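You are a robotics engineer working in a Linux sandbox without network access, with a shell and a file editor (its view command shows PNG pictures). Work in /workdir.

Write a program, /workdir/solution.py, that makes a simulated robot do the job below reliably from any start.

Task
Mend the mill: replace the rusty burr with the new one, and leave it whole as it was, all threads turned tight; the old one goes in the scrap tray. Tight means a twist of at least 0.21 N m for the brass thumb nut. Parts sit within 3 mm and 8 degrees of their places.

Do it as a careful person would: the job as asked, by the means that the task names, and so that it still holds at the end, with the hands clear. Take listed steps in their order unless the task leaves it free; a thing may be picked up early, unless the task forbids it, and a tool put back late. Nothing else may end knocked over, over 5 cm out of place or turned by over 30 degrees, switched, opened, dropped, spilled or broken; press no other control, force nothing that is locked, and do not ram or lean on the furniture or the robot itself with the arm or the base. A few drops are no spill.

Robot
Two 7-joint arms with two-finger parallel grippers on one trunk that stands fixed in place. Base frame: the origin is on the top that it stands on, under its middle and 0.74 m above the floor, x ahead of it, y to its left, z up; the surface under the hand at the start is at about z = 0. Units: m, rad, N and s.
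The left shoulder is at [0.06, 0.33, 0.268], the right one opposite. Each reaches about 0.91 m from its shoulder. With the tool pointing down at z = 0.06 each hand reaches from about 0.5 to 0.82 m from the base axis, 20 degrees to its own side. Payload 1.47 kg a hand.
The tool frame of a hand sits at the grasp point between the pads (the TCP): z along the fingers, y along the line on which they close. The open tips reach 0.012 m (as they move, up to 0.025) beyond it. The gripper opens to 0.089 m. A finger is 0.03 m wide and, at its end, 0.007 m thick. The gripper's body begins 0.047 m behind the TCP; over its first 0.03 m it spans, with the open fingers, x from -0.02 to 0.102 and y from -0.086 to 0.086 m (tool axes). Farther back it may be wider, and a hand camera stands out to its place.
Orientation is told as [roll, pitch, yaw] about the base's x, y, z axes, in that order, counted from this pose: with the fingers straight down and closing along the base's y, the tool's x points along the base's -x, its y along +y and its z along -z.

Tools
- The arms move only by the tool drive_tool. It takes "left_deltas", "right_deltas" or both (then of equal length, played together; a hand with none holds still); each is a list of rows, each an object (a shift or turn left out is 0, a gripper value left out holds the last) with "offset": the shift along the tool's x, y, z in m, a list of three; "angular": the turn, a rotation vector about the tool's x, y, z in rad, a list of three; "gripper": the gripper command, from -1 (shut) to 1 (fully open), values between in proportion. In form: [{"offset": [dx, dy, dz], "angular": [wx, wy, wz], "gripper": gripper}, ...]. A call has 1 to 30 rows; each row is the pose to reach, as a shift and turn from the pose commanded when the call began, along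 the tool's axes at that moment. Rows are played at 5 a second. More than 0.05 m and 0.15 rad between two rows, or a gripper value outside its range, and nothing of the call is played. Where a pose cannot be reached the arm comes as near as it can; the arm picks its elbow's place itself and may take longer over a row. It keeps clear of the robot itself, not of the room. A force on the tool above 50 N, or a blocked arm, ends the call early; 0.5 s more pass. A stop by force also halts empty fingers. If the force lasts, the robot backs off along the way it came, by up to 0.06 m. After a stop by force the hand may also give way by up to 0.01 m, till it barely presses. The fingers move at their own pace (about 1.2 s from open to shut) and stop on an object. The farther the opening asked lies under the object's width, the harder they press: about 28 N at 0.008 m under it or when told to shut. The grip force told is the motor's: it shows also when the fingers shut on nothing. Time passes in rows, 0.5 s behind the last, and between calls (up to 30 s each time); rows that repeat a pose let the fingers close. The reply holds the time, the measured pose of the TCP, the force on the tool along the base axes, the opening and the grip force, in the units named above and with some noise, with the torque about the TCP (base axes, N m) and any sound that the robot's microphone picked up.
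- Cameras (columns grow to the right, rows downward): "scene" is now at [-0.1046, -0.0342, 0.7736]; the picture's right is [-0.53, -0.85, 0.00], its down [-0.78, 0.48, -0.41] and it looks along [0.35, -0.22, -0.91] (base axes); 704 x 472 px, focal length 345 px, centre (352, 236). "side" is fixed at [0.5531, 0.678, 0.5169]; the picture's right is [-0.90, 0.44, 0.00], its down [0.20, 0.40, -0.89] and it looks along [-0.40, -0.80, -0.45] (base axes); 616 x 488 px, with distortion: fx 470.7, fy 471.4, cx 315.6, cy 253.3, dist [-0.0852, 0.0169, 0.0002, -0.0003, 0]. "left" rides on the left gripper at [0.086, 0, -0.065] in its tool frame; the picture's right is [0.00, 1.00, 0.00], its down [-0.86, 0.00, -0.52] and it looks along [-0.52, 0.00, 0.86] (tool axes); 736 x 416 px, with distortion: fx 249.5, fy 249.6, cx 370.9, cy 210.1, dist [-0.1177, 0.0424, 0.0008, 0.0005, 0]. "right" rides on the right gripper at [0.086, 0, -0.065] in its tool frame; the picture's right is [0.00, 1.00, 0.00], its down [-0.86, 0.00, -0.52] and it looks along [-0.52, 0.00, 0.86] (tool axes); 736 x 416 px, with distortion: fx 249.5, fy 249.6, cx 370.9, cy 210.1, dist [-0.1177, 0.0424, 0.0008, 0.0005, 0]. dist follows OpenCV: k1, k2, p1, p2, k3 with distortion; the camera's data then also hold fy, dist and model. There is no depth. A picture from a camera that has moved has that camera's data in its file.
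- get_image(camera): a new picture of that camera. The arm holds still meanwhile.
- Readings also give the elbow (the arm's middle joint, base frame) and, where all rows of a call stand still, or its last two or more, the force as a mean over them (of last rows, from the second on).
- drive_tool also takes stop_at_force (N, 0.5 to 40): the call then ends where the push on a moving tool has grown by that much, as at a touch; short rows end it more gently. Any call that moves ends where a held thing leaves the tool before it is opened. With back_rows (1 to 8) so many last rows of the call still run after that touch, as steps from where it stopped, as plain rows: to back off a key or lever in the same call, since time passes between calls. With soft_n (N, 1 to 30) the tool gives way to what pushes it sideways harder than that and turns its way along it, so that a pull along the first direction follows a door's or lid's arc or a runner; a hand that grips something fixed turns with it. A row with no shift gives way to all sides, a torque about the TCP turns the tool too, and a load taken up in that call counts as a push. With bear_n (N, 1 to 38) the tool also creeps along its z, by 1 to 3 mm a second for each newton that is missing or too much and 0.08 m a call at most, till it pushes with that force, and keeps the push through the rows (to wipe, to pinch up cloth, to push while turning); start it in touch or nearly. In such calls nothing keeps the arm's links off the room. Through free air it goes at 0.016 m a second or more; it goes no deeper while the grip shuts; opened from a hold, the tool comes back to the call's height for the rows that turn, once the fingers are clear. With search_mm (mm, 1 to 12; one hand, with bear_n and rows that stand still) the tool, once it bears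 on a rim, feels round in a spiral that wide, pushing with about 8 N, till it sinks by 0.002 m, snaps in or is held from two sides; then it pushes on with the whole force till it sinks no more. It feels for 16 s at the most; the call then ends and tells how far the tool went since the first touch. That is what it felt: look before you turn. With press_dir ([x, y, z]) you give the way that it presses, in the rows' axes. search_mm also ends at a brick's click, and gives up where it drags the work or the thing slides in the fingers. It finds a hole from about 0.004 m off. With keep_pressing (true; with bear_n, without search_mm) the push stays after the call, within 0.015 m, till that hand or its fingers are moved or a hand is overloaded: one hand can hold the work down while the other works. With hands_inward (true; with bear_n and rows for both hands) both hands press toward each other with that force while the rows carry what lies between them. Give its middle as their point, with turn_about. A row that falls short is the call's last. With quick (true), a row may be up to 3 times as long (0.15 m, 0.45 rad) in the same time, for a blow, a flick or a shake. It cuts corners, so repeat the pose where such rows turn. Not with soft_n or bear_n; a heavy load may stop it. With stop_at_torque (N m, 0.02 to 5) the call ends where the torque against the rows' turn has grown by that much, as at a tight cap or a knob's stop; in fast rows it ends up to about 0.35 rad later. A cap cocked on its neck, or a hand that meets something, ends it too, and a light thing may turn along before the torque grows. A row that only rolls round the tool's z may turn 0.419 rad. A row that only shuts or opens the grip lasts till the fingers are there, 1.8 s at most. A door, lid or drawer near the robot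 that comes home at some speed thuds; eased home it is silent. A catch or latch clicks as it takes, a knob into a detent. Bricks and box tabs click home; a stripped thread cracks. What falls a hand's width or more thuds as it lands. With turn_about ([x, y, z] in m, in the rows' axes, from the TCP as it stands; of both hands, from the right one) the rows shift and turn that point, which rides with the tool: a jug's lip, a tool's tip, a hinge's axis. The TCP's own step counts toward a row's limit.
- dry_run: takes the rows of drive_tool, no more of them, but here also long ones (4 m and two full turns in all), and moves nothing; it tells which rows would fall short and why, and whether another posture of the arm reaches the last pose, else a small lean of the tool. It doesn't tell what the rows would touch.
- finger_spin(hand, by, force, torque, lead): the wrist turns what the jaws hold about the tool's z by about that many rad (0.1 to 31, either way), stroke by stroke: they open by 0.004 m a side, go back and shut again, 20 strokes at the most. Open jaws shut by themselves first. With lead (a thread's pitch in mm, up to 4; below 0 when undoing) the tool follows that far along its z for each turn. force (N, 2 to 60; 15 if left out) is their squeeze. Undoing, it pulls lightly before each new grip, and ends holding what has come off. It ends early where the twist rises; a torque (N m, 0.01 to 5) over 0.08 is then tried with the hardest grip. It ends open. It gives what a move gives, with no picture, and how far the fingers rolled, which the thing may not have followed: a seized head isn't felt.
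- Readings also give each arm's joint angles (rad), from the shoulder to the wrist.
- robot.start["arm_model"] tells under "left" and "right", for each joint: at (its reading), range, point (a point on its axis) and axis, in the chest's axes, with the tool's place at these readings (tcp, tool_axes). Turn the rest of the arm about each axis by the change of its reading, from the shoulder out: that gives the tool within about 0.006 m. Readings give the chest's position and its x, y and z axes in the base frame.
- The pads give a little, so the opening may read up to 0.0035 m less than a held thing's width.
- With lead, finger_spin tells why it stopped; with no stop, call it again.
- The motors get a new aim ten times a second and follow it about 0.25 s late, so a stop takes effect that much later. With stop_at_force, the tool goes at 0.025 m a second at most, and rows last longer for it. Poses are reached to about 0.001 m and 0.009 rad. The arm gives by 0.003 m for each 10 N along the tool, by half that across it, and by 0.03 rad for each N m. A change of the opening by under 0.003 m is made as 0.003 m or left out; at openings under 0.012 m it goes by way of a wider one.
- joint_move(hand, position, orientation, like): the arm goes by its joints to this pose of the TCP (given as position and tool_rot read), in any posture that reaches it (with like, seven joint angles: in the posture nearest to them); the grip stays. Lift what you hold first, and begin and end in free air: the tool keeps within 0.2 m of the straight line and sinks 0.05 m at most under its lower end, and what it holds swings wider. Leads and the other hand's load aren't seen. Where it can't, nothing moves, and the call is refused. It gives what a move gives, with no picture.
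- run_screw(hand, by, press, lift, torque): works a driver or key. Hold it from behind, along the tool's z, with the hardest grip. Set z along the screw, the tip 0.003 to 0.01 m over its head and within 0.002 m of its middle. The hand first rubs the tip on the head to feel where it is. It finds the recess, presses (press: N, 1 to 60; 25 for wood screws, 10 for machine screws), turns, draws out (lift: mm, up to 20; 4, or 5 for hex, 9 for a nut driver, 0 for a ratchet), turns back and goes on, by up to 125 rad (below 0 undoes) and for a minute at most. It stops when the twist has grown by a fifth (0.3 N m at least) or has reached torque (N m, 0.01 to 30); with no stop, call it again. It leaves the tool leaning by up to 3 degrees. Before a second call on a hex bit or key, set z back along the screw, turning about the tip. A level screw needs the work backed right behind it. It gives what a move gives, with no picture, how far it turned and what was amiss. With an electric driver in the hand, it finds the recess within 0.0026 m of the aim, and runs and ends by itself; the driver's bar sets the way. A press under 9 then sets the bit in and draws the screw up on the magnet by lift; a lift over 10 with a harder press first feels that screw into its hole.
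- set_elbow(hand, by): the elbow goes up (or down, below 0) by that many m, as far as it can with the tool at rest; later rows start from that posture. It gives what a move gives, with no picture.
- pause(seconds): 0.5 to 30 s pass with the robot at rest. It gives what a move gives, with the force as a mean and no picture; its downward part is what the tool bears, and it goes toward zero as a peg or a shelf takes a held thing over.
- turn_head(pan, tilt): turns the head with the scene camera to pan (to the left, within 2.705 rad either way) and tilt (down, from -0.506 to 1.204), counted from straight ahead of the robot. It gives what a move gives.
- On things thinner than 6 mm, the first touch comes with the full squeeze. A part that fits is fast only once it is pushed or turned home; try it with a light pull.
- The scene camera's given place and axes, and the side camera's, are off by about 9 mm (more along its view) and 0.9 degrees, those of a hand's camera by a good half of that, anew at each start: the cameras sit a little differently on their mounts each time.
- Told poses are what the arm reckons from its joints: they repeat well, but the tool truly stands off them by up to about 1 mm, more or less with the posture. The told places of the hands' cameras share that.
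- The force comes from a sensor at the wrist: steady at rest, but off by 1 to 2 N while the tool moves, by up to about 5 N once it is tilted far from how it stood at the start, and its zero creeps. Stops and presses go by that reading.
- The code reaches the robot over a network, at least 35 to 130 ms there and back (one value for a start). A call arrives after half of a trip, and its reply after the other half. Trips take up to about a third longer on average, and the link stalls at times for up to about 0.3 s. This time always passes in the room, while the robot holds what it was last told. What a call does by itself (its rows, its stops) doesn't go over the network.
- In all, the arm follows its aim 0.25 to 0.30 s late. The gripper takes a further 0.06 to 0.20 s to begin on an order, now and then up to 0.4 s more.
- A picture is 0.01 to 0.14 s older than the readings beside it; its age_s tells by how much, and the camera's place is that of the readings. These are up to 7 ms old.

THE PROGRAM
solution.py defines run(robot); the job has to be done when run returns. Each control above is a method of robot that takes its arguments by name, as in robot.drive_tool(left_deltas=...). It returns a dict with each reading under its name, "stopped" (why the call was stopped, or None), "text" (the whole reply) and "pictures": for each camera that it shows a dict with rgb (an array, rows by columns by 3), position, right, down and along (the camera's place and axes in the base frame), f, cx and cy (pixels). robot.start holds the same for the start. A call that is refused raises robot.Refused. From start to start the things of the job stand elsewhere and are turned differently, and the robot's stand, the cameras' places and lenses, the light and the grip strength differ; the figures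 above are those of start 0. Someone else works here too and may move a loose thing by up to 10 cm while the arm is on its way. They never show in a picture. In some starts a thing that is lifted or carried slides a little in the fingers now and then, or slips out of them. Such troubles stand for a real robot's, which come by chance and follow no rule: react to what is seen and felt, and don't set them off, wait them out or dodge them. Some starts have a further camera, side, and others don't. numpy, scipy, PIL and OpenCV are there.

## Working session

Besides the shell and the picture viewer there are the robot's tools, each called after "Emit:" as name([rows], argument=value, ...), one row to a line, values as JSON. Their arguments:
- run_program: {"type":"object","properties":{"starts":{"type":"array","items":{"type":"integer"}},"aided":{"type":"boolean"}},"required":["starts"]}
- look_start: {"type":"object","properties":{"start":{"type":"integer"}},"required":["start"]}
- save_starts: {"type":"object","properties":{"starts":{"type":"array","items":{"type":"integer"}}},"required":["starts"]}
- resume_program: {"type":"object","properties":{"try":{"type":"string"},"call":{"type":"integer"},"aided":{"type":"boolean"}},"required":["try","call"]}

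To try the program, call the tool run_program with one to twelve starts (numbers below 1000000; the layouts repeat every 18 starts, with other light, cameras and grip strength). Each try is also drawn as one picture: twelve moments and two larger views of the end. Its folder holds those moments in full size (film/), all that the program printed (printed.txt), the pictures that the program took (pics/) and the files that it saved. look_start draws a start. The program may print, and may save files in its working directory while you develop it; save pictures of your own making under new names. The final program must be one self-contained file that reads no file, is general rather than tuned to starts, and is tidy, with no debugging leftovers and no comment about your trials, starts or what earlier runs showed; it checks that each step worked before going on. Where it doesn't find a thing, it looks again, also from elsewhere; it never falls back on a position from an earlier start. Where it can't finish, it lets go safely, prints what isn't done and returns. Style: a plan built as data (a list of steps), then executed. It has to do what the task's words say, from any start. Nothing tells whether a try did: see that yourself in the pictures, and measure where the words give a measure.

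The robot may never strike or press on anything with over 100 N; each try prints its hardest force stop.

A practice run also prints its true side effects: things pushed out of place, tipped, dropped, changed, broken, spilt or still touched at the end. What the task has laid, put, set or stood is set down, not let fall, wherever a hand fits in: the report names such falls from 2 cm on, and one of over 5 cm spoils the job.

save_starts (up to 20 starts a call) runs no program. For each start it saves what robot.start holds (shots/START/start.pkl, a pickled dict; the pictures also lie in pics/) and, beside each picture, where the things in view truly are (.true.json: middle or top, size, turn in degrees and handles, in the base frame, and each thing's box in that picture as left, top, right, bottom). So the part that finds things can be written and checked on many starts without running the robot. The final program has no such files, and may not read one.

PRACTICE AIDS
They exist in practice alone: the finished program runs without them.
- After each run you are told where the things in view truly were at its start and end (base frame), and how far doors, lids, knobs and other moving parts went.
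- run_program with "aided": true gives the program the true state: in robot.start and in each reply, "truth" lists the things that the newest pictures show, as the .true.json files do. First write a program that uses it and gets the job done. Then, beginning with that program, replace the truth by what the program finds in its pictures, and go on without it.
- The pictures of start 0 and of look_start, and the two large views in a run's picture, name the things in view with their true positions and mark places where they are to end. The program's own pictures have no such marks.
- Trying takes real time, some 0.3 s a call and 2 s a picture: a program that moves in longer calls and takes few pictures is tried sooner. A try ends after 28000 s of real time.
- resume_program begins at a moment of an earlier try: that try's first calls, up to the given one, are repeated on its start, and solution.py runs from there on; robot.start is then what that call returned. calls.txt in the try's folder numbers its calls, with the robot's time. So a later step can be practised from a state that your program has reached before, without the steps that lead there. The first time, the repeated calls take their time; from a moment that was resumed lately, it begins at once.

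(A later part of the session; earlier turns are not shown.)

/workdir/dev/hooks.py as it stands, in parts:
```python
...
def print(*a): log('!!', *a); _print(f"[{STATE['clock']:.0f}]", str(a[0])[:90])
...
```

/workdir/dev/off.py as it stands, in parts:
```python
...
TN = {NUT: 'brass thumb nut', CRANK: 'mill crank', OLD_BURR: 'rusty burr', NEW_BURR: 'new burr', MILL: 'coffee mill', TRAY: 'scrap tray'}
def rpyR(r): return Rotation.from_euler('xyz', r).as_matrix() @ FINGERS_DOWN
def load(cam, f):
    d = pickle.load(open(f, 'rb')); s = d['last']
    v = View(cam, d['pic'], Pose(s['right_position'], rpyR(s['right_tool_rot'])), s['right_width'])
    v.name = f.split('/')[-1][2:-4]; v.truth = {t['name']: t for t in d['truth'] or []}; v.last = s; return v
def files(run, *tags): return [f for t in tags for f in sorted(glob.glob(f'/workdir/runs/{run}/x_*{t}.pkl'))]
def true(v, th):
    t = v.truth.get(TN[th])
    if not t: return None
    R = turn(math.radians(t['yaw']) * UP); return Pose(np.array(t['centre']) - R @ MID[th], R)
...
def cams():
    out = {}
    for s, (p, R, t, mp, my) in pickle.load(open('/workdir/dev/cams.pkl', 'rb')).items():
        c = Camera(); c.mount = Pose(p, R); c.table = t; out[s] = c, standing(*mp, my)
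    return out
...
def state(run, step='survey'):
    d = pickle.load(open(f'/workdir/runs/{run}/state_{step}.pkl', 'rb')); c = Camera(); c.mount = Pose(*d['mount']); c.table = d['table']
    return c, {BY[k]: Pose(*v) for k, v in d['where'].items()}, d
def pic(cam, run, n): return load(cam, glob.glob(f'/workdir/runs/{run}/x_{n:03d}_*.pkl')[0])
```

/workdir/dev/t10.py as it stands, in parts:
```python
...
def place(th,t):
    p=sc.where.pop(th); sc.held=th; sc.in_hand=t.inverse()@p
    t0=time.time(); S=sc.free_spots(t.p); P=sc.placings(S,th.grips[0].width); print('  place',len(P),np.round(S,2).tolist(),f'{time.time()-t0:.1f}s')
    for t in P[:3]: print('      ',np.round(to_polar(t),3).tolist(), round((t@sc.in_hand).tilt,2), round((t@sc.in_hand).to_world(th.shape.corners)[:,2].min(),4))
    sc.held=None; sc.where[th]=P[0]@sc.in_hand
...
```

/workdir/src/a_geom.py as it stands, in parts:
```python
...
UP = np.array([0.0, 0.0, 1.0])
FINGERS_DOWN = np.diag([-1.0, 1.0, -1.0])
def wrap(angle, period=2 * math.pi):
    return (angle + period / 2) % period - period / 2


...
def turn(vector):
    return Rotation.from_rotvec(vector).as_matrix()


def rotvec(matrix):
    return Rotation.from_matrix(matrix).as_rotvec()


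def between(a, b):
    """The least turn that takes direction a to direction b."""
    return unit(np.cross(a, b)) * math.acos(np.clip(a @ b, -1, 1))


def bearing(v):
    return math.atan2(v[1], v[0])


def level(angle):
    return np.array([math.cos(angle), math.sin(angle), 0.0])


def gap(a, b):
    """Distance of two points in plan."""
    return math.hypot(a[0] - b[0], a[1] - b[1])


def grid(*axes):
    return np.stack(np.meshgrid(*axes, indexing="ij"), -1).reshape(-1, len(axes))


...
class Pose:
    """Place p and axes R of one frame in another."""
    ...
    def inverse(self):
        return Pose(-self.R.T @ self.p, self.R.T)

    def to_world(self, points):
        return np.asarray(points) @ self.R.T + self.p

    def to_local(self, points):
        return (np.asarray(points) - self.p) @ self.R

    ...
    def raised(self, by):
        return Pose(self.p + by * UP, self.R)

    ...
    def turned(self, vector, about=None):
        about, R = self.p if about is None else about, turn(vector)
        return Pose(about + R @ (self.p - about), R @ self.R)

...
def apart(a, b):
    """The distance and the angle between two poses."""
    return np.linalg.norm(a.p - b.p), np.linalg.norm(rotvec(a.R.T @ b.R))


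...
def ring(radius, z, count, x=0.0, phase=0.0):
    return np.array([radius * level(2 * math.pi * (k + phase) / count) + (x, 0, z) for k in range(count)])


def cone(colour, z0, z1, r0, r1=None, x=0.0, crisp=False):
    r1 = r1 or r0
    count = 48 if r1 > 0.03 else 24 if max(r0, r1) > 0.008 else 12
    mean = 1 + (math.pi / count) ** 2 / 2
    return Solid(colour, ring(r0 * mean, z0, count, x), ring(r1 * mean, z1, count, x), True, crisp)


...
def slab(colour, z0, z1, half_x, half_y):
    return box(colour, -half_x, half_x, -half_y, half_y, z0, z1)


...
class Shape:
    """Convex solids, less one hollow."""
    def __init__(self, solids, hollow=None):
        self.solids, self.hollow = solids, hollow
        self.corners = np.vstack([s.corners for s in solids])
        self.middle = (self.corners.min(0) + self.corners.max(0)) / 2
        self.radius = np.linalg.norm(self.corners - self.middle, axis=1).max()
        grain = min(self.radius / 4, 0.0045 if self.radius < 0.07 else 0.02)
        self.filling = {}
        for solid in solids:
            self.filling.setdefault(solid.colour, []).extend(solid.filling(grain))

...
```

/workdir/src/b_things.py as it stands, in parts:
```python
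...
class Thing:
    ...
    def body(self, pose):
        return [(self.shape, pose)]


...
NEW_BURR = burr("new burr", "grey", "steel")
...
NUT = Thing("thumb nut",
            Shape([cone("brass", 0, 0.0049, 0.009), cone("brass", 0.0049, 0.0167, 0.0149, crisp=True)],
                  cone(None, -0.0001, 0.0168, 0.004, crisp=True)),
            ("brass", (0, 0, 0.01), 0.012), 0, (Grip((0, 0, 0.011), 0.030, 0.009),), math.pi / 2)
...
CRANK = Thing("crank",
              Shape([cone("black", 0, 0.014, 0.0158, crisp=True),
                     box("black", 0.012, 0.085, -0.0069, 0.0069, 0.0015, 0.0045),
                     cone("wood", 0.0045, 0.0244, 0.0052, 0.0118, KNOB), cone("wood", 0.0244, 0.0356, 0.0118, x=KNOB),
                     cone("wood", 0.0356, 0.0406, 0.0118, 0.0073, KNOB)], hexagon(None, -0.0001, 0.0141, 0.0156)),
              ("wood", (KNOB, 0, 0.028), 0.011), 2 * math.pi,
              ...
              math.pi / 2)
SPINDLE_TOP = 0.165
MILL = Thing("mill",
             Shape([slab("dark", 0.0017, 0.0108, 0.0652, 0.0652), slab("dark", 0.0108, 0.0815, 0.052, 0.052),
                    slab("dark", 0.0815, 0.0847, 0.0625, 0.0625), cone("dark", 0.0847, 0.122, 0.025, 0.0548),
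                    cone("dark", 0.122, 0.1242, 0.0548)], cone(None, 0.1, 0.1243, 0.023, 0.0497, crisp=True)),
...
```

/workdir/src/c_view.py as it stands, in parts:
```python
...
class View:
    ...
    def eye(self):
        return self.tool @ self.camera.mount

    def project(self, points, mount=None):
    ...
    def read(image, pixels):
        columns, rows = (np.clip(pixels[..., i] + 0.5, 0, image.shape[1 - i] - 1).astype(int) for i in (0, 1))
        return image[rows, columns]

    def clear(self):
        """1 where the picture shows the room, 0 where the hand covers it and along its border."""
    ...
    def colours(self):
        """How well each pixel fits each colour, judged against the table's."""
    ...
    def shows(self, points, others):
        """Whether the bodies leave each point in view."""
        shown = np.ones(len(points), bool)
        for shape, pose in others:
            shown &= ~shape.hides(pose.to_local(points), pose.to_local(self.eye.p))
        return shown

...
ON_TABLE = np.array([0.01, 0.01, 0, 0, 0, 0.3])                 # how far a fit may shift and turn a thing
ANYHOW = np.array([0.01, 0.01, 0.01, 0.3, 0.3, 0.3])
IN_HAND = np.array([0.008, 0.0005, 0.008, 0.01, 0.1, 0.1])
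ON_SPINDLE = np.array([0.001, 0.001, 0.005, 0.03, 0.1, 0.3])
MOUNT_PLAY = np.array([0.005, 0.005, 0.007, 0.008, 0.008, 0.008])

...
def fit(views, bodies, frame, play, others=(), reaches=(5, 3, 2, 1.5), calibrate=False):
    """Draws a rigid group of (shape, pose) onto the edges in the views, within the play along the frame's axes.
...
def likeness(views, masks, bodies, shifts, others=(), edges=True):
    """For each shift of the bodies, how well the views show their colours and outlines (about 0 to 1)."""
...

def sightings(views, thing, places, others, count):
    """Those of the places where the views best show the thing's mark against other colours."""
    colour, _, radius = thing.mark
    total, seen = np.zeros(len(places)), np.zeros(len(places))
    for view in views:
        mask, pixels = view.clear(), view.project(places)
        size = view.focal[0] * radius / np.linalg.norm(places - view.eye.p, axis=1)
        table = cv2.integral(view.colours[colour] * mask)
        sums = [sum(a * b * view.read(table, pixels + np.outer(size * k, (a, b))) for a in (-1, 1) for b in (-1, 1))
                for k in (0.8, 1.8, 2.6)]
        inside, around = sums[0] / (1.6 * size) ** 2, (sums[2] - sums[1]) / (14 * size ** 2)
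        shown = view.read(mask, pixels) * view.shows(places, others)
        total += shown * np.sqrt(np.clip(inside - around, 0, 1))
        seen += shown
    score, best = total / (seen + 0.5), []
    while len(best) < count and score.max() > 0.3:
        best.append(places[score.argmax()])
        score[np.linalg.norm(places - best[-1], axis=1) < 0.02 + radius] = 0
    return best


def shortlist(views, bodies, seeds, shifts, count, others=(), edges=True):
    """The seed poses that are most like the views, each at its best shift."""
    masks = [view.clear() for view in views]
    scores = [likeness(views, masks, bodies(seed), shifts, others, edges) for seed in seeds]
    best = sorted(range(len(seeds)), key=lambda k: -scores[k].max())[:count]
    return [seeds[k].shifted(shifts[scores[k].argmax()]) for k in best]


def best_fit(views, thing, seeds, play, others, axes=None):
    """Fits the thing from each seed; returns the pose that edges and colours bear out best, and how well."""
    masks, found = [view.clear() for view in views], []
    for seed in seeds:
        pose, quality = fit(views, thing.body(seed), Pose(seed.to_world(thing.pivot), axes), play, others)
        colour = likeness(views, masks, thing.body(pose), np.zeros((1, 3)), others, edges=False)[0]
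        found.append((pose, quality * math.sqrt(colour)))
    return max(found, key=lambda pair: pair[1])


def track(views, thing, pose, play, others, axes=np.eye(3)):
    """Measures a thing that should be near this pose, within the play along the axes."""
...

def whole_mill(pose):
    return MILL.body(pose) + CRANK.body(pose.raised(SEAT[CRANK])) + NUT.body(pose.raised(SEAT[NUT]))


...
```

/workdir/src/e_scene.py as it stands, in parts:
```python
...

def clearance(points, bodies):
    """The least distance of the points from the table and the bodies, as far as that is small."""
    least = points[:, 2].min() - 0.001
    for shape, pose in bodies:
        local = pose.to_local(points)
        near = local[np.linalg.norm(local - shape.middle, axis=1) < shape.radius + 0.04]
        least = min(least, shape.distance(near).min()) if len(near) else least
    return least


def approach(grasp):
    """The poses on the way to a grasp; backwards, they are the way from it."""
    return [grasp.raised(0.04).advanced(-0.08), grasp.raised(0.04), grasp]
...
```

View /workdir/v/m.png

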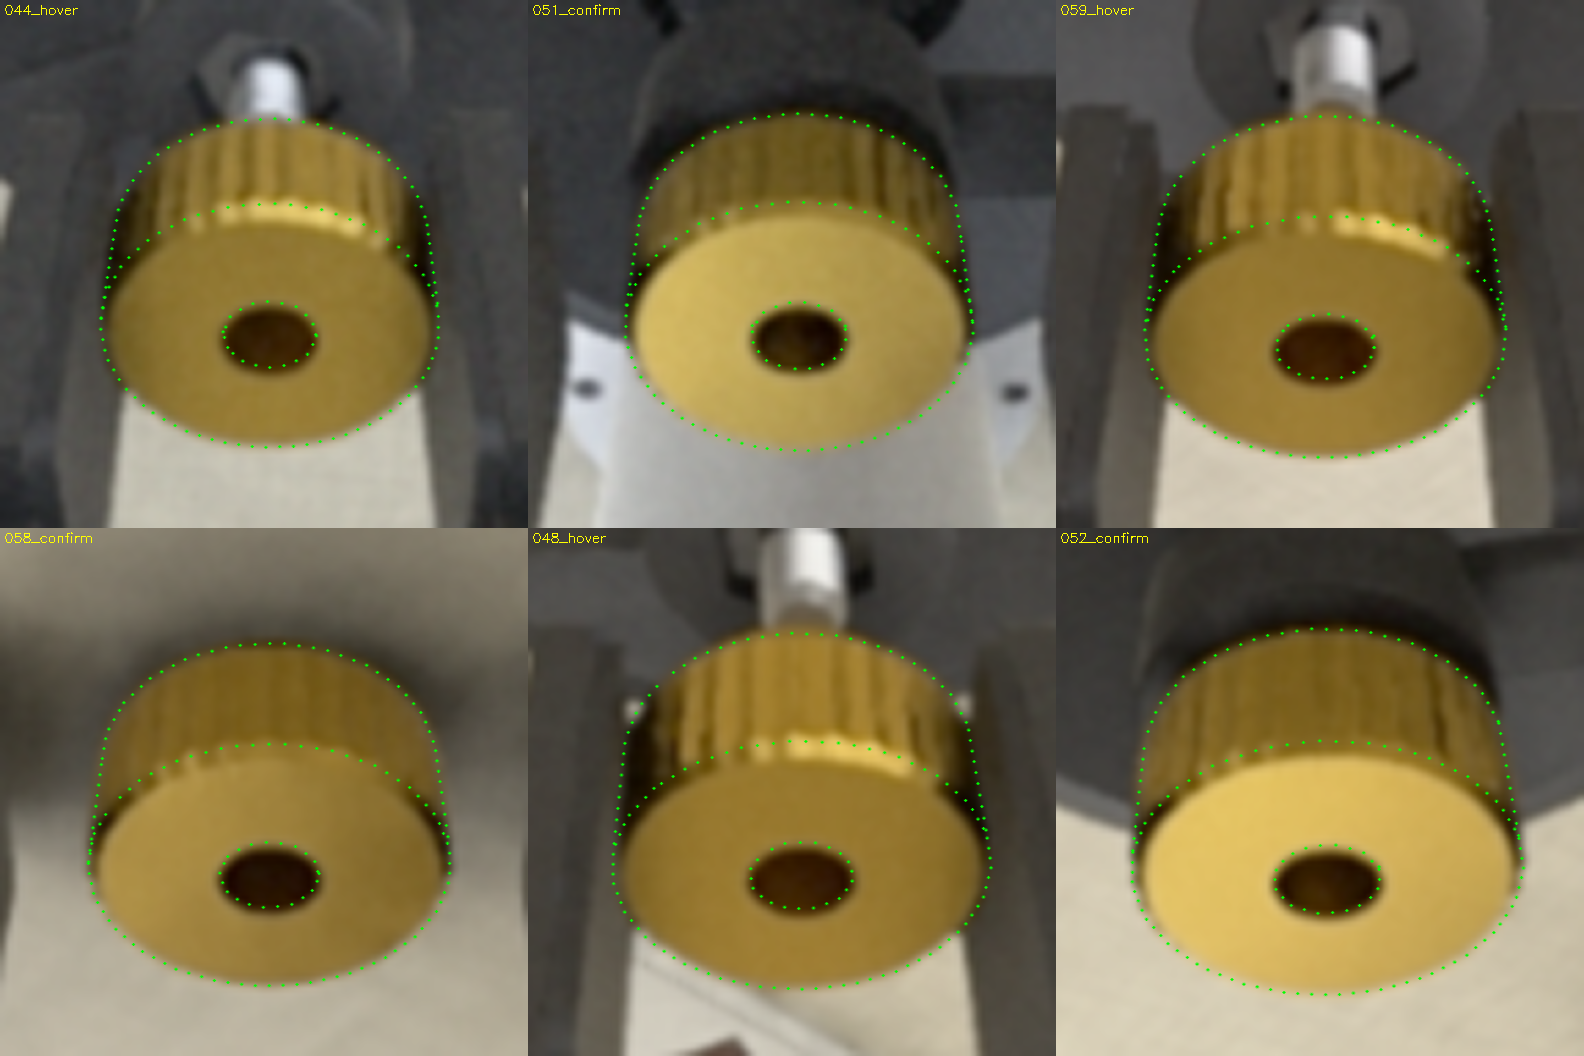

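```bash
cd /workdir; export OMP_NUM_THREADS=1; cat > dev/t13.py <<'E'
exec(open('/workdir/dev/off.py').read())
V = []
for s, (c, m) in cams().items():
    for f in files(f'012_start{s}', 'nut_over2', 'nut_up2', 'end'):
        v = load(c, f)
        if TN[NUT] in v.truth and v.truth[TN[NUT]]['tilt'] < 1 and np.linalg.norm(v.tool.p - true(v, NUT).p) < 0.12: V.append(v)
for run, ns in (('013_start9', (44, 51, 50, 49)), ('013_start3', (59, 58, 57, 56)), ('013_start0', (48, 52, 51, 50))):
    c, where, d = state(run); V += [pic(c, run, n) for n in ns]
print(len(V))
def model(R, z0, b0, zt, b, h, crisp, crisp_top):
    S = [cone('brass', 0, z0, 0.009)]
    if b0: S.append(cone('brass', z0, z0 + b0, R - b0, R))
    S += [cone('brass', z0 + b0, zt - b, R, crisp=crisp), cone('brass', zt - b, zt, R, R - b, crisp=crisp_top)]
    return Shape(S, cone(None, -0.0001, zt + 0.0001, h, crisp=True))
M = {'old': NUT.shape}
for R, z0, b0, zt, b, cr, ct in [(.0149, .005, 0, .017, .001, 0, 0), (.0149, .005, 0, .017, .001, 0, 1), (.0149, .005, .001, .017, .001, 0, 0), (.0147, .005, .001, .017, .001, 0, 0), (.0147, .005, 0, .017, .001, 0, 0), (.0147, .005, 0, .017, .0008, 0, 1), (.0149, .005, .001, .017, .001, 0, 1)]:
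    M[(R, z0, b0, zt, b, cr, ct)] = model(R, z0, b0, zt, b, 0.004, bool(cr), bool(ct))
np.set_printoptions(precision=2)
for k, sh in M.items():
    E, Q, T = [], [], []
    for v in V:
        ps = true(v, NUT); near = np.linalg.norm(v.tool.p - ps.p) < 0.035
        p2, q = fit([v], [(sh, ps)], Pose(ps.to_world(NUT.pivot), v.tool.R), np.array([.005, .005, .005, 0, 0, 0]))
        E.append(np.r_[v.tool.R.T @ (p2.p - ps.p) * 1000, near]); Q.append(q)
        if near:
            p3, q3 = fit([v], [(sh, ps)], Pose(ps.to_world(NUT.pivot), v.tool.R), IN_HAND); T.append(math.degrees((v.tool.R.T @ rotvec(p3.R @ ps.R.T))[1]))
    E = np.array(E); n = E[:, 3] > 0
    print(k, 'q %.3f' % np.mean(Q), 'near', E[n, :3].mean(0), E[n, :3].std(0), 'far', E[~n, :3].mean(0), E[~n, :3].std(0), 'tilt %.1f +- %.1f max %.1f' % (np.mean(T), np.std(T), np.abs(T).max()))
E
python3 dev/t13.py
```

```text
52
old q 0.710 near [-0.76  0.02  0.7 ] [0.73 0.33 0.59] far [-0.81 -0.1   1.12] [1.28 0.52 2.37] tilt 1.2 +- 2.5 max 4.6
(0.0149, 0.005, 0, 0.017, 0.001, 0, 0) q 0.832 near [ 0.29 -0.03 -0.59] [0.63 0.34 0.58] far [-0.52 -0.11  0.18] [1.29 0.51 2.41] tilt 0.4 +- 2.0 max 5.5
(0.0149, 0.005, 0, 0.017, 0.001, 0, 1) q 0.812 near [ 0.3  -0.04 -0.61] [0.6  0.34 0.57] far [ 0.13 -0.09 -1.04] [0.96 0.5  1.7 ] tilt -0.1 +- 0.4 max 0.9
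(0.0149, 0.005, 0.001, 0.017, 0.001, 0, 0) q 0.775 near [ 1.84 -0.05 -1.77] [0.59 0.36 0.63] far [-0.14 -0.11 -0.32] [1.32 0.5  2.28] tilt 1.0 +- 1.2 max 6.8
(0.0147, 0.005, 0.001, 0.017, 0.001, 0, 0) q 0.785 near [ 2.72 -0.07 -2.59] [0.59 0.37 0.64] far [ 0.85 -0.13 -2.03] [1.33 0.52 2.19] tilt 1.0 +- 1.7 max 7.8
(0.0147, 0.005, 0, 0.017, 0.001, 0, 0) q 0.833 near [ 1.23 -0.04 -1.44] [0.63 0.35 0.58] far [ 0.49 -0.13 -1.58] [1.32 0.51 2.3 ] tilt 0.6 +- 2.3 max 5.2
(0.0147, 0.005, 0, 0.017, 0.0008, 0, 1) q 0.806 near [ 0.82 -0.03 -1.01] [0.62 0.35 0.58] far [ 1.12 -0.11 -2.58] [1.04 0.5  1.85] tilt -0.0 +- 0.3 max 0.7
(0.0149, 0.005, 0.001, 0.017, 0.001, 0, 1) q 0.742 near [ 1.59 -0.04 -1.61] [0.59 0.36 0.62] far [ 0.52 -0.1  -1.59] [0.85 0.5  1.41] tilt 1.4 +- 0.5 max 2.5
```

```bash
cd /workdir; export OMP_NUM_THREADS=1; python3 - <<'E'
import re
p='/workdir/src/b_things.py'; s=open(p).read()
s=s.replace('''            Shape([cone("brass", 0, 0.0049, 0.009), cone("brass", 0.0049, 0.0167, 0.0149, crisp=True)],
                  cone(None, -0.0001, 0.0168, 0.004, crisp=True)),''','''            Shape([cone("brass", 0, 0.005, 0.009), cone("brass", 0.005, 0.016, 0.015),
                   cone("brass", 0.016, 0.017, 0.015, 0.014, crisp=True)], cone(None, -0.0001, 0.0171, 0.004, crisp=True)),''')
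open(p,'w').write(s)
E
ls runs/012_start0 | grep x_ | sed 's/x_//; s/.pkl//' | tr '\n' ' '; cat > dev/t14.py <<'E'
exec(open('/workdir/dev/off.py').read())
np.set_printoptions(precision=2)
for th, tags, extra in ((NUT, ('nut_over2',), ((('013_start9', 44), ('013_start3', 59), ('013_start0', 48)))), (CRANK, ('crank_over2', 'crank_over'), (('013_start9', 39), ('013_start0', 43))), (NEW_BURR, ('new_over2', 'new_over'), (('013_start9', 34), ('013_start0', 33), ('013_start0', 38)))):
    V = [load(c, f) for s, (c, m) in cams().items() for f in files(f'012_start{s}', *tags)] + [pic(state(r)[0], r, n) for r, n in extra]
    E = []
    for v in V:
        t = v.truth.get(TN[th])
        if not t or t['tilt'] > 0: continue
        ps = true(v, th); p3, q = track([v], th, ps, IN_HAND, (), v.tool.R)
        E.append(np.r_[v.tool.R.T @ (p3.p - ps.p) * 1000, np.degrees(v.tool.R.T @ rotvec(p3.R @ ps.R.T)), q])
    E = np.array(E); print(th.name, len(E), 'mean', E.mean(0), 'sd', E.std(0), 'max', abs(E).max(0))
E
python3 dev/t14.py; grep -n "track crank.*1[67].)" runs/013_start[09]/log.txt | head
```

```text
001_s0 001_s0.png 002_s1 002_s1.png 003_s2 003_s2.png 004_m0 004_m0.png 005_m1 005_m1.png 006_m2 006_m2.png 007_m3 007_m3.png 008_m4 008_m4.png 009_nut_grip 009_nut_grip.png 010_nut_free 010_nut_free.png 011_nut_grip 011_nut_grip.png 012_nut_up 012_nut_up.png 013_nut_up2 013_nut_up2.png 014_nut_carried 014_nut_carried.png 015_nut_low 015_nut_low.png 016_nut_put 016_nut_put.png 017_nonut 017_nonut.png 018_nonut2 018_nonut2.png 019_crank_at 019_crank_at.png 020_crank_grip 020_crank_grip.png 021_crank_up 021_crank_up.png 022_crank_up2 022_crank_up2.png 023_crank_carried 023_crank_carried.png 024_crank_low 024_crank_low.png 025_crank_put 025_crank_put.png 026_nocrank 026_nocrank.png 027_nocrank2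 027_nocrank2.png 028_old_at 028_old_at.png 029_old_grip 029_old_grip.png 030_old_up 030_old_up.png 031_tray 031_tray.png 032_old_carried 032_old_carried.png 033_old_low 033_old_low.png 034_old_put 034_old_put.png 035_new_far 035_new_far.png 036_new_mid 036_new_mid.png 037_new_near 037_new_near.png 038_new_at 038_new_at.png 039_new_grip 039_new_grip.png 040_new_up 040_new_up.png 041_new_up2 041_new_up2.png 042_new_over 042_new_over.png 043_new_over2 043_new_over2.png 044_new_in 044_new_in.png 045_new_open 045_new_open.png 046_new_seated 046_new_seated.png 047_crank_far 047_crank_far.png 048_crank_mid 048_crank_mid.png 049_crank_near 049_crank_near.png 050_crank_at 050_crank_at.png 051_crank_grip 051_crank_grip.png 052_crank_up 052_crank_up.png 053_crank_up2 053_crank_up2.png 054_crank_over 054_crank_over.png 055_crank_over2 055_crank_over2.png 056_crank_in 056_crank_in.png 057_crank_open 057_crank_open.png 058_crank_seated 058_crank_seated.png 059_nut_far 059_nut_far.png 060_nut_mid 060_nut_mid.png 061_nut_near 061_nut_near.png 062_nut_at 062_nut_at.png 063_nut_grip 063_nut_grip.png 064_nut_up 064_nut_up.png 065_nut_up2 065_nut_up2.png 066_nut_over 066_nut_over.png 067_nut_over2 067_nut_over2.png 068_nut_on 068_nut_on.png 069_nut_started 069_nut_started.png 070_nut_seat 070_nut_seat.png 071_end 071_end.png thumb nut 11 mean [ 0.23  0.02 -0.49  0.03  0.35 -0.09  0.86] sd [0.55 0.21 0.41 0.14 0.23 1.25 0.02] max [1.13 0.39 1.18 0.28 0.82 2.22 0.9 ]
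crank 19 mean [-0.91  0.14  0.09  0.07 -0.36  0.    0.65] sd [0.62 0.48 0.46 0.2  0.2  0.25 0.08] max [2.02 1.01 1.32 0.57 0.79 0.51 0.74]
new burr 22 mean [-0.48  0.15  0.08  0.02 -0.33  0.49  0.53] sd [0.67 0.38 0.47 0.15 0.29 1.49 0.03] max [1.52 1.09 0.86 0.38 0.97 4.4  0.6 ]
runs/013_start0/log.txt:129:[209]     track crank (199,-72,174) y-46 t6 err(0.2,-0.7,-0.8,-0.4,-0.3) credit 0.53 0.1s
runs/013_start0/log.txt:261:[380]     track crank (199,-70,177) y-47 t2 err(-0.0,0.5,-1.2,-0.2,2.1) credit 0.43 0.2s
runs/013_start9/log.txt:122:[201]     track crank (221,-240,171) y-60 t6 err(1.1,-3.1,-3.6,0.6,-1.3) credit 0.51 0.2s
runs/013_start9/log.txt:234:[348]     track crank (220,-237,176) y-62 t1 err(0.1,-0.9,-1.0,-0.2,0.8) credit 0.45 0.2s
```

```bash
cd /workdir; cp -r src dev/src_013; python3 - <<'E'
p='/workdir/src/a_geom.py'; s=open(p).read()
s=s.replace('''        self.corners = np.vstack([s.corners for s in solids])
        self.middle''','''        self.corners = np.vstack([s.corners for s in solids + [hollow] if s])
        self.middle''')
s=s.rstrip('\n')+'''


def clearance(points, bodies):
    """The least distance of the points from the table and from each (shape, pose), as far as that is small."""
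    least = points[:, 2].min()
    for shape, pose in bodies:
        local = pose.to_local(points)
        near = local[np.linalg.norm(local - shape.middle, axis=1) < shape.radius + 0.04]
        least = min(least, shape.distance(near).min()) if len(near) else least
    return least
'''
open(p,'w').write(s)

p='/workdir/src/c_view.py'; s=open(p).read()
s=s.replace('''ON_SPINDLE = np.array([0.001, 0.001, 0.005, 0.03, 0.1, 0.3])
''','''ON_SPINDLE = np.array([0.0005, 0.0005, 0.005, 0, 0, 0.3])
SAGGING = np.array([0.001, 0.001, 0.005, 0.03, 0.1, 0.3])
''')
a=s.index('def sightings('); b=s.index('def shortlist(')
s=s[:a]+'''def sightings(views, thing, places, others, count, doubt=0.0):
    """Those of the places where the views best show the thing's mark amid other colours."""
    colour, _, radius = thing.mark
    total, seen = np.zeros(len(places)), np.zeros(len(places))
    for view in views:
        mask = view.clear()
        image = cv2.blur(view.colours[colour] * mask, (3, 3))
        shown = np.flatnonzero(view.read(mask, view.project(places)) * view.shows(places, others))
        inside = view.read(image, view.project(places[shown, None] + ring(0.55 * radius, 0, 5))).mean(1)
        marked = shown[inside > 0.1]
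        around = view.read(image, view.project(places[marked, None] + ring(3 * radius, 0, 10)))
        total[marked] += np.sqrt(np.clip(inside[inside > 0.1] - np.sort(around)[:, 6], 0, 1))
        seen[shown] += 1
    score, best = total / (seen + 0.5) - doubt, []
    while len(best) < count and score.max() > 0.25:
        best.append(places[score.argmax()])
        score[np.linalg.norm(places - best[-1], axis=1) < 0.02 + radius] = 0
    return best


'''+s[b:]
a=s.index('def best_fit('); b=s.index('def whole_mill(')
s=s[:a]+'''def judged_fit(views, thing, seed, play, others, axes=None):
    """Fits the thing from a seed; returns its pose, and how well edges and colours bear that out."""
    pose, quality = fit(views, thing.body(seed), Pose(seed.to_world(thing.pivot), axes), play, others)
    colour = likeness(views, [view.clear() for view in views], thing.body(pose), np.zeros((1, 3)), others, edges=False)
    return pose, quality * math.sqrt(colour[0])


def track(views, thing, pose, play, others, axes=np.eye(3)):
    """Measures a thing that should be near this pose, within the play along the axes."""
    spin = 0.35 if thing.period == math.pi / 3 else 0.06
    shifts = grid(*(np.arange(-4, 5) * 0.25 * p if p > 0.002 else [0] for p in play[:3])) @ axes.T
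    turns = grid([0], [0, -0.1, 0.1] if play[4] else [0], [0, -spin, spin] if thing.period else [0])
    seeds = [pose.turned(axes @ by, pose.to_world(thing.pivot)) for by in turns]
    fits = [judged_fit(views, thing, seed, play, others, axes) for seed in shortlist(views, thing.body, seeds, shifts, 3)]
    return max(fits, key=lambda pair: pair[1])


def attitudes(thing):
    """Turns that cover all the ways in which a thing can stand or lie."""
    if not thing.grips:
        return [turn(spin * UP) for spin in np.arange(0, thing.period, 0.12)]
    return [turn(tilt * level(way)) @ turn(spin * UP)
            for tilt in np.linspace(0, math.pi, 11)
            for way in np.linspace(0, 2 * math.pi, max(1, round(20 * math.sin(tilt))), endpoint=False)
            for spin in np.arange(0, max(thing.period, 0.1), 0.32 if thing is CRANK else 0.53)]


def recognise(views, thing, place, others):
    """Measures a thing whose mark was sighted near the place, however it lies; it has to rest on something."""
    step, low, found = max(0.003, thing.shape.radius / 20), place[2] < MILL_TOP, []
    coarse, fine = (grid(s, s, [0] if low else s) for s in (np.arange(-1, 2) * 3 * step, np.arange(-4, 5) * step))
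    seeds = [Pose(place - R @ thing.mark[1], R) for R in attitudes(thing)]
    if low:
        seeds = [seed.raised(-seed.to_world(thing.shape.corners)[:, 2].min()) for seed in seeds]
        seeds = [seed for seed in seeds if seed.to_world(thing.mark[1])[2] < place[2] + 0.025]
    for least, most, count in ((0, 0.2, 2), (0.2, 2.6, 6), (2.6, 4, 2)):
        band = [seed for seed in seeds if least <= seed.tilt < most]
        band = shortlist(views, thing.body, band, coarse, 25 * count, edges=False)
        for seed in shortlist(views, thing.body, band, fine, count):
            pose, credit = judged_fit(views, thing, seed, ANYHOW if thing.grips else ON_TABLE, others)
            space = clearance(pose.to_world(thing.shape.corners), others) if thing.grips else 0
            found.append((pose, credit / (1 + ((space if low else min(space, 0.002)) / 0.005) ** 2)))
    return max(found, key=lambda pair: pair[1])


'''+s[b:]
open(p,'w').write(s)

p='/workdir/src/b_things.py'; s=open(p).read()
s=s.replace('SPINDLE_TOP = 0.165\n','MILL_TOP, SPINDLE_TOP = 0.0847, 0.165\n')
s=s.replace('slab("dark", 0.0815, 0.0847, 0.0625, 0.0625), cone("dark", 0.0847, 0.122, 0.025, 0.0548)','slab("dark", 0.0815, MILL_TOP, 0.0625, 0.0625), cone("dark", MILL_TOP, 0.122, 0.025, 0.0548)')
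open(p,'w').write(s)
E
cat > src/d_arm.py <<'E'


# ------------------------------------------------------------------ moving an arm

SHOULDERS = {"left": np.array([0.06, 0.33, 0.0]), "right": np.array([0.06, -0.33, 0.0])}
SHOULDER = SHOULDERS["right"]
WIDE_OPEN = 0.089


class Setback(Exception):
    """Something did not go as planned; the step can be taken up again."""


def to_polar(tool, shoulder=SHOULDER):
    """Radius, azimuth, height, twist and lean of a tool; at twist 0 its camera is on the far side."""
    azimuth, lean = bearing(tool.p - shoulder), between(-UP, tool.R[:, 2])
    twist = wrap(bearing(turn(-lean) @ tool.R[:, 0]) - azimuth)
    return np.array([gap(tool.p, shoulder), azimuth, tool.p[2], twist, *(turn(-azimuth * UP) @ lean)[:2]])


def from_polar(radius, azimuth, z, twist, lean_x=0.0, lean_y=0.0, shoulder=SHOULDER):
    R = turn(azimuth * UP) @ turn([lean_x, lean_y, 0]) @ turn((twist + math.pi) * UP) @ FINGERS_DOWN
    return Pose(shoulder + radius * level(azimuth) + z * UP, R)


def plumb(x, y, z, twist):
    return from_polar(gap((x, y), SHOULDER), bearing(np.array([x, y]) - SHOULDER[:2]), z, twist)


def straight(start, goal, step=0.04, angle_step=0.14):
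    distance, angle = apart(start, goal)
    count, by = max(1, math.ceil(distance / step), math.ceil(angle / angle_step)), rotvec(start.R.T @ goal.R)
    return [Pose(start.p + (goal.p - start.p) * k / count, start.R @ turn(by * k / count)) for k in range(1, count + 1)]


class Arm:
    """One arm: where its tool is, where it was last told to be, and the ways of moving it."""

    def __init__(self, robot, hand):
        self.robot, self.hand, self.shoulder = robot, hand, SHOULDERS[hand]
        self.hold = None        # the width of what it carries
        self.note(robot.start)
        self.aim = self.tool

    def note(self, reply):
        R = Rotation.from_euler("xyz", reply[self.hand + "_tool_rot"]).as_matrix() @ FINGERS_DOWN
        self.tool = Pose(reply[self.hand + "_position"], R)
        self.opening = reply[self.hand + "_width"]
        self.joints = reply[self.hand + "_joint angles"]
        wrist = self.joints[6] * (1 if self.hand == "left" else -1)
        self.twist = wrist + wrap(to_polar(self.tool, self.shoulder)[3] - wrist)

    def rows(self, poses):
        steps = [self.aim.inverse() @ pose for pose in poses]
        return [{"offset": step.p.tolist(), "angular": rotvec(step.R).tolist()} for step in steps]

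    def drive(self, rows, **options):
        """Plays rows; tells whether they ended short of the last one."""
        step = Pose(rows[-1].get("offset", (0, 0, 0)), turn(rows[-1].get("angular", (0, 0, 0))))
        reply = self.robot.drive_tool(**{self.hand + "_deltas": rows}, **options)
        self.note(reply)
        self.aim = self.aim @ step
        distance, angle = apart(self.tool, self.aim)
        short = bool(reply["stopped"]) or distance > 0.005 + 0.015 * np.linalg.norm(step.p) or angle > 0.06
        if short or "bear_n" in options:
            self.aim = self.tool
        elif distance > 0.002 and not options:
            self.aim = Pose(self.tool.p, self.aim.R)
        if self.hold and (abs(self.opening - self.hold) > 0.004 or "left the tool" in (reply["stopped"] or "")):
            raise Setback("the part slipped in the fingers")
        return short

    def follow(self, poses, **options):
        """Goes through the poses, in calls of at most 30 rows and under half a turn; tells whether it was stopped."""
        while poses:
            count = 1
            while count < min(30, len(poses)) and apart(self.aim, poses[count])[1] < 2.9:
                count += 1
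            if self.drive(self.rows(poses[:count]), **options):
                return True
            poses = poses[count:]
        return False

    def glide(self, poses):
        if self.follow(poses):
            raise Setback(f"the {self.hand} hand did not get where it should")

    def line(self, goal):
        self.glide(straight(self.aim, goal))

    def touch(self, goal, force, step=0.003):
        """Moves gently toward the goal; tells whether it met something."""
        return self.follow(straight(self.aim, goal, step), stop_at_force=force)

    def arc(self, goal, height, inset=0.0):
        """Poses round the shoulder from above the hand to above the goal, at least this high, drawn in by inset."""
        start, end = to_polar(self.aim, self.shoulder), to_polar(goal, self.shoulder)
        start[3] = self.twist + wrap(start[3] - self.twist)
        start[2], end[2] = max(start[2], height), max(end[2], height)
        by = end - start
        length = math.hypot(abs(by[0]) + math.pi * inset, by[2], by[1] * max(start[0], end[0]))
        angle = abs(by[1] + by[3]) + math.hypot(*by[4:]) + abs(by[1]) * max(math.hypot(*start[4:]), math.hypot(*end[4:]))
        shares = np.linspace(0, 1, 1 + max(1, math.ceil(length / 0.04), math.ceil(angle / 0.13)))
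        path = start + np.outer(shares, by)
        path[:, 0] -= inset * np.sin(math.pi * shares)
        return [from_polar(*place, self.shoulder) for place in path]

    def travel(self, arc, goal):
        """Rises to the arc, follows it and sinks to the goal."""
        if arc[0].p[2] > self.aim.p[2] + 0.002:
            self.line(arc[0])
        self.glide(arc[1:])
        if arc[-1].p[2] > goal.p[2] + 0.0005:
            self.line(goal)

    def reaches(self, poses):
        poses = poses[::-1][::math.ceil(len(poses) / 30)][::-1]
        return "every row is in reach" in self.robot.dry_run(**{self.hand + "_deltas": self.rows(poses)})["text"]

    def straighten(self, goal):
        """Goes by the joints to a plumb pose, with the elbow up and in line."""
        _, azimuth, _, twist, *_ = to_polar(goal, self.shoulder)
        side = 1 if self.hand == "left" else -1
        orientation = Rotation.from_matrix(goal.R @ FINGERS_DOWN).as_euler("xyz").tolist()
        self.note(self.robot.joint_move(hand=self.hand, position=goal.p.tolist(), orientation=orientation,
                                        like=[-side * azimuth, -0.4, 0, 2.2, 0, 1.4, side * twist]))
        self.aim = goal if apart(self.tool, goal)[0] < 0.003 else self.tool

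    def set_jaws(self, opening):
        self.hold, rows = None, [{"gripper": min(1.0, opening / WIDE_OPEN * 2 - 1)}]
        if self.drive(rows):
            self.drive(rows)

    def roll(self, by, step=0.4, rise=0.0, **options):
        """Turns the tool about itself, anticlockwise as seen from behind; tells whether it was stopped."""
        count = max(1, math.ceil(abs(by) / step))
        for done in range(0, count, 30):
            shares = np.arange(1, min(30, count - done) + 1) / count
            if self.drive([{"offset": [0, 0, -rise * k], "angular": [0, 0, -by * k]} for k in shares], **options):
                return True
        return False
E
python3 - <<'E'
import pickle,glob,numpy as np
exec(open('/workdir/dev/off.py').read())
np.set_printoptions(precision=2)
for s in (0,1,2,3,5):
    d=pickle.load(open(glob.glob(f'/workdir/shots/{s}/start.pkl')[0],'rb'))
    for h in ('left','right'):
        print(s,h,to_polar(Pose(d[h+'_position'],rpyR(d[h+'_tool_rot'])),SHOULDERS[h]),d[h+'_joint angles'])
print([ (j['range']) for j in d['arm_model']['left']['joints']] if 'joints' in d['arm_model']['left'] else d['arm_model']['left'])
d=pickle.load(open('/workdir/runs/013_start0/x_010_confirm.pkl','rb'))['last']; h='left'
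print(to_polar(Pose(d[h+'_position'],rpyR(d[h+'_tool_rot'])),SHOULDERS[h]),d[h+'_joint angles'])
E
```

```text
0 left [ 0.5  -0.86  0.3  -2.28  0.    0.  ] [0.773, 0.082, 0.093, 1.726, -0.009, 1.333, -2.276]
0 right [ 0.37 -0.55  0.4  -2.6   0.    0.  ] [-1.079, -0.37, 0.408, 1.89, 0.145, 1.593, 2.45]
1 left [ 0.38 -0.59  0.34 -2.55  0.    0.  ] [0.764, -0.346, -0.14, 2.065, -0.047, 1.419, -2.503]
1 right [0.32 0.47 0.34 2.67 0.   0.  ] [1.068, -0.604, -0.424, 2.199, -0.236, 1.504, -2.414]
2 left [ 0.5  -0.86  0.3  -2.28  0.    0.  ] [0.768, 0.077, 0.093, 1.733, -0.007, 1.332, -2.279]
2 right [ 0.34 -0.43  0.41 -2.71 -0.   -0.  ] [-1.089, -0.487, 0.457, 1.925, 0.209, 1.656, 2.484]
3 left [ 0.38 -0.6   0.4  -2.54  0.    0.  ] [0.981, -0.314, -0.3, 1.857, -0.093, 1.587, -2.449]
3 right [ 0.35  0.53  0.39  2.61  0.   -0.  ] [1.079, -0.463, -0.4, 1.979, -0.175, 1.592, -2.426]
5 left [ 0.45 -0.95  0.37 -2.19  0.    0.  ] [0.757, -0.096, 0.183, 1.731, 0.017, 1.506, -2.203]
5 right [ 0.41 -0.46  0.39 -2.68  0.    0.  ] [-1.258, -0.291, 0.656, 1.806, 0.176, 1.569, 2.52]
{'at': [0.75817, -0.09634, 0.18274, 1.73067, 0.01658, 1.50552, -2.2033], 'range': [[-3.05433, 3.05433], [-2.02458, 2.05949], [-3.05433, 3.05433], [-0.05236, 3.15905], [-3.05433, 3.05433], [-1.65806, 3.10669], [-3.05433, 3.05433]], 'point': [[0.06, 0.33, 0.0], [0.06, 0.33, 0.0], [0.0395, 0.3494, 0.2917], [0.0703, 0.3071, 0.2966], [0.274, 0.0264, 0.3517], [0.274, 0.0264, 0.3517], [0.319, -0.0349, 0.2547]], 'axis': [[0.0, 0.0, -1.0], [0.6876, 0.726, 0.0], [0.0698, -0.0661, -0.9954], [0.8076, 0.5895, 0.0175], [-0.5893, 0.8053, 0.065], [0.8071, 0.5905, 0.0009], [-0.0009, -0.0003, 1.0]], 'slides': [False, False, False, False, False, False, False], 'tcp': [0.3191, -0.0348, 0.1049], 'tool_axes': [[-1.0, 0.0008, -0.0009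], [0.0008, 1.0, 0.0003], [0.0009, 0.0003, -1.0]]}
[ 0.3   0.62  0.44 -2.28 -0.    0.  ] [0.086, -0.595, -0.422, 1.895, -0.236, 1.794, -1.986]
```

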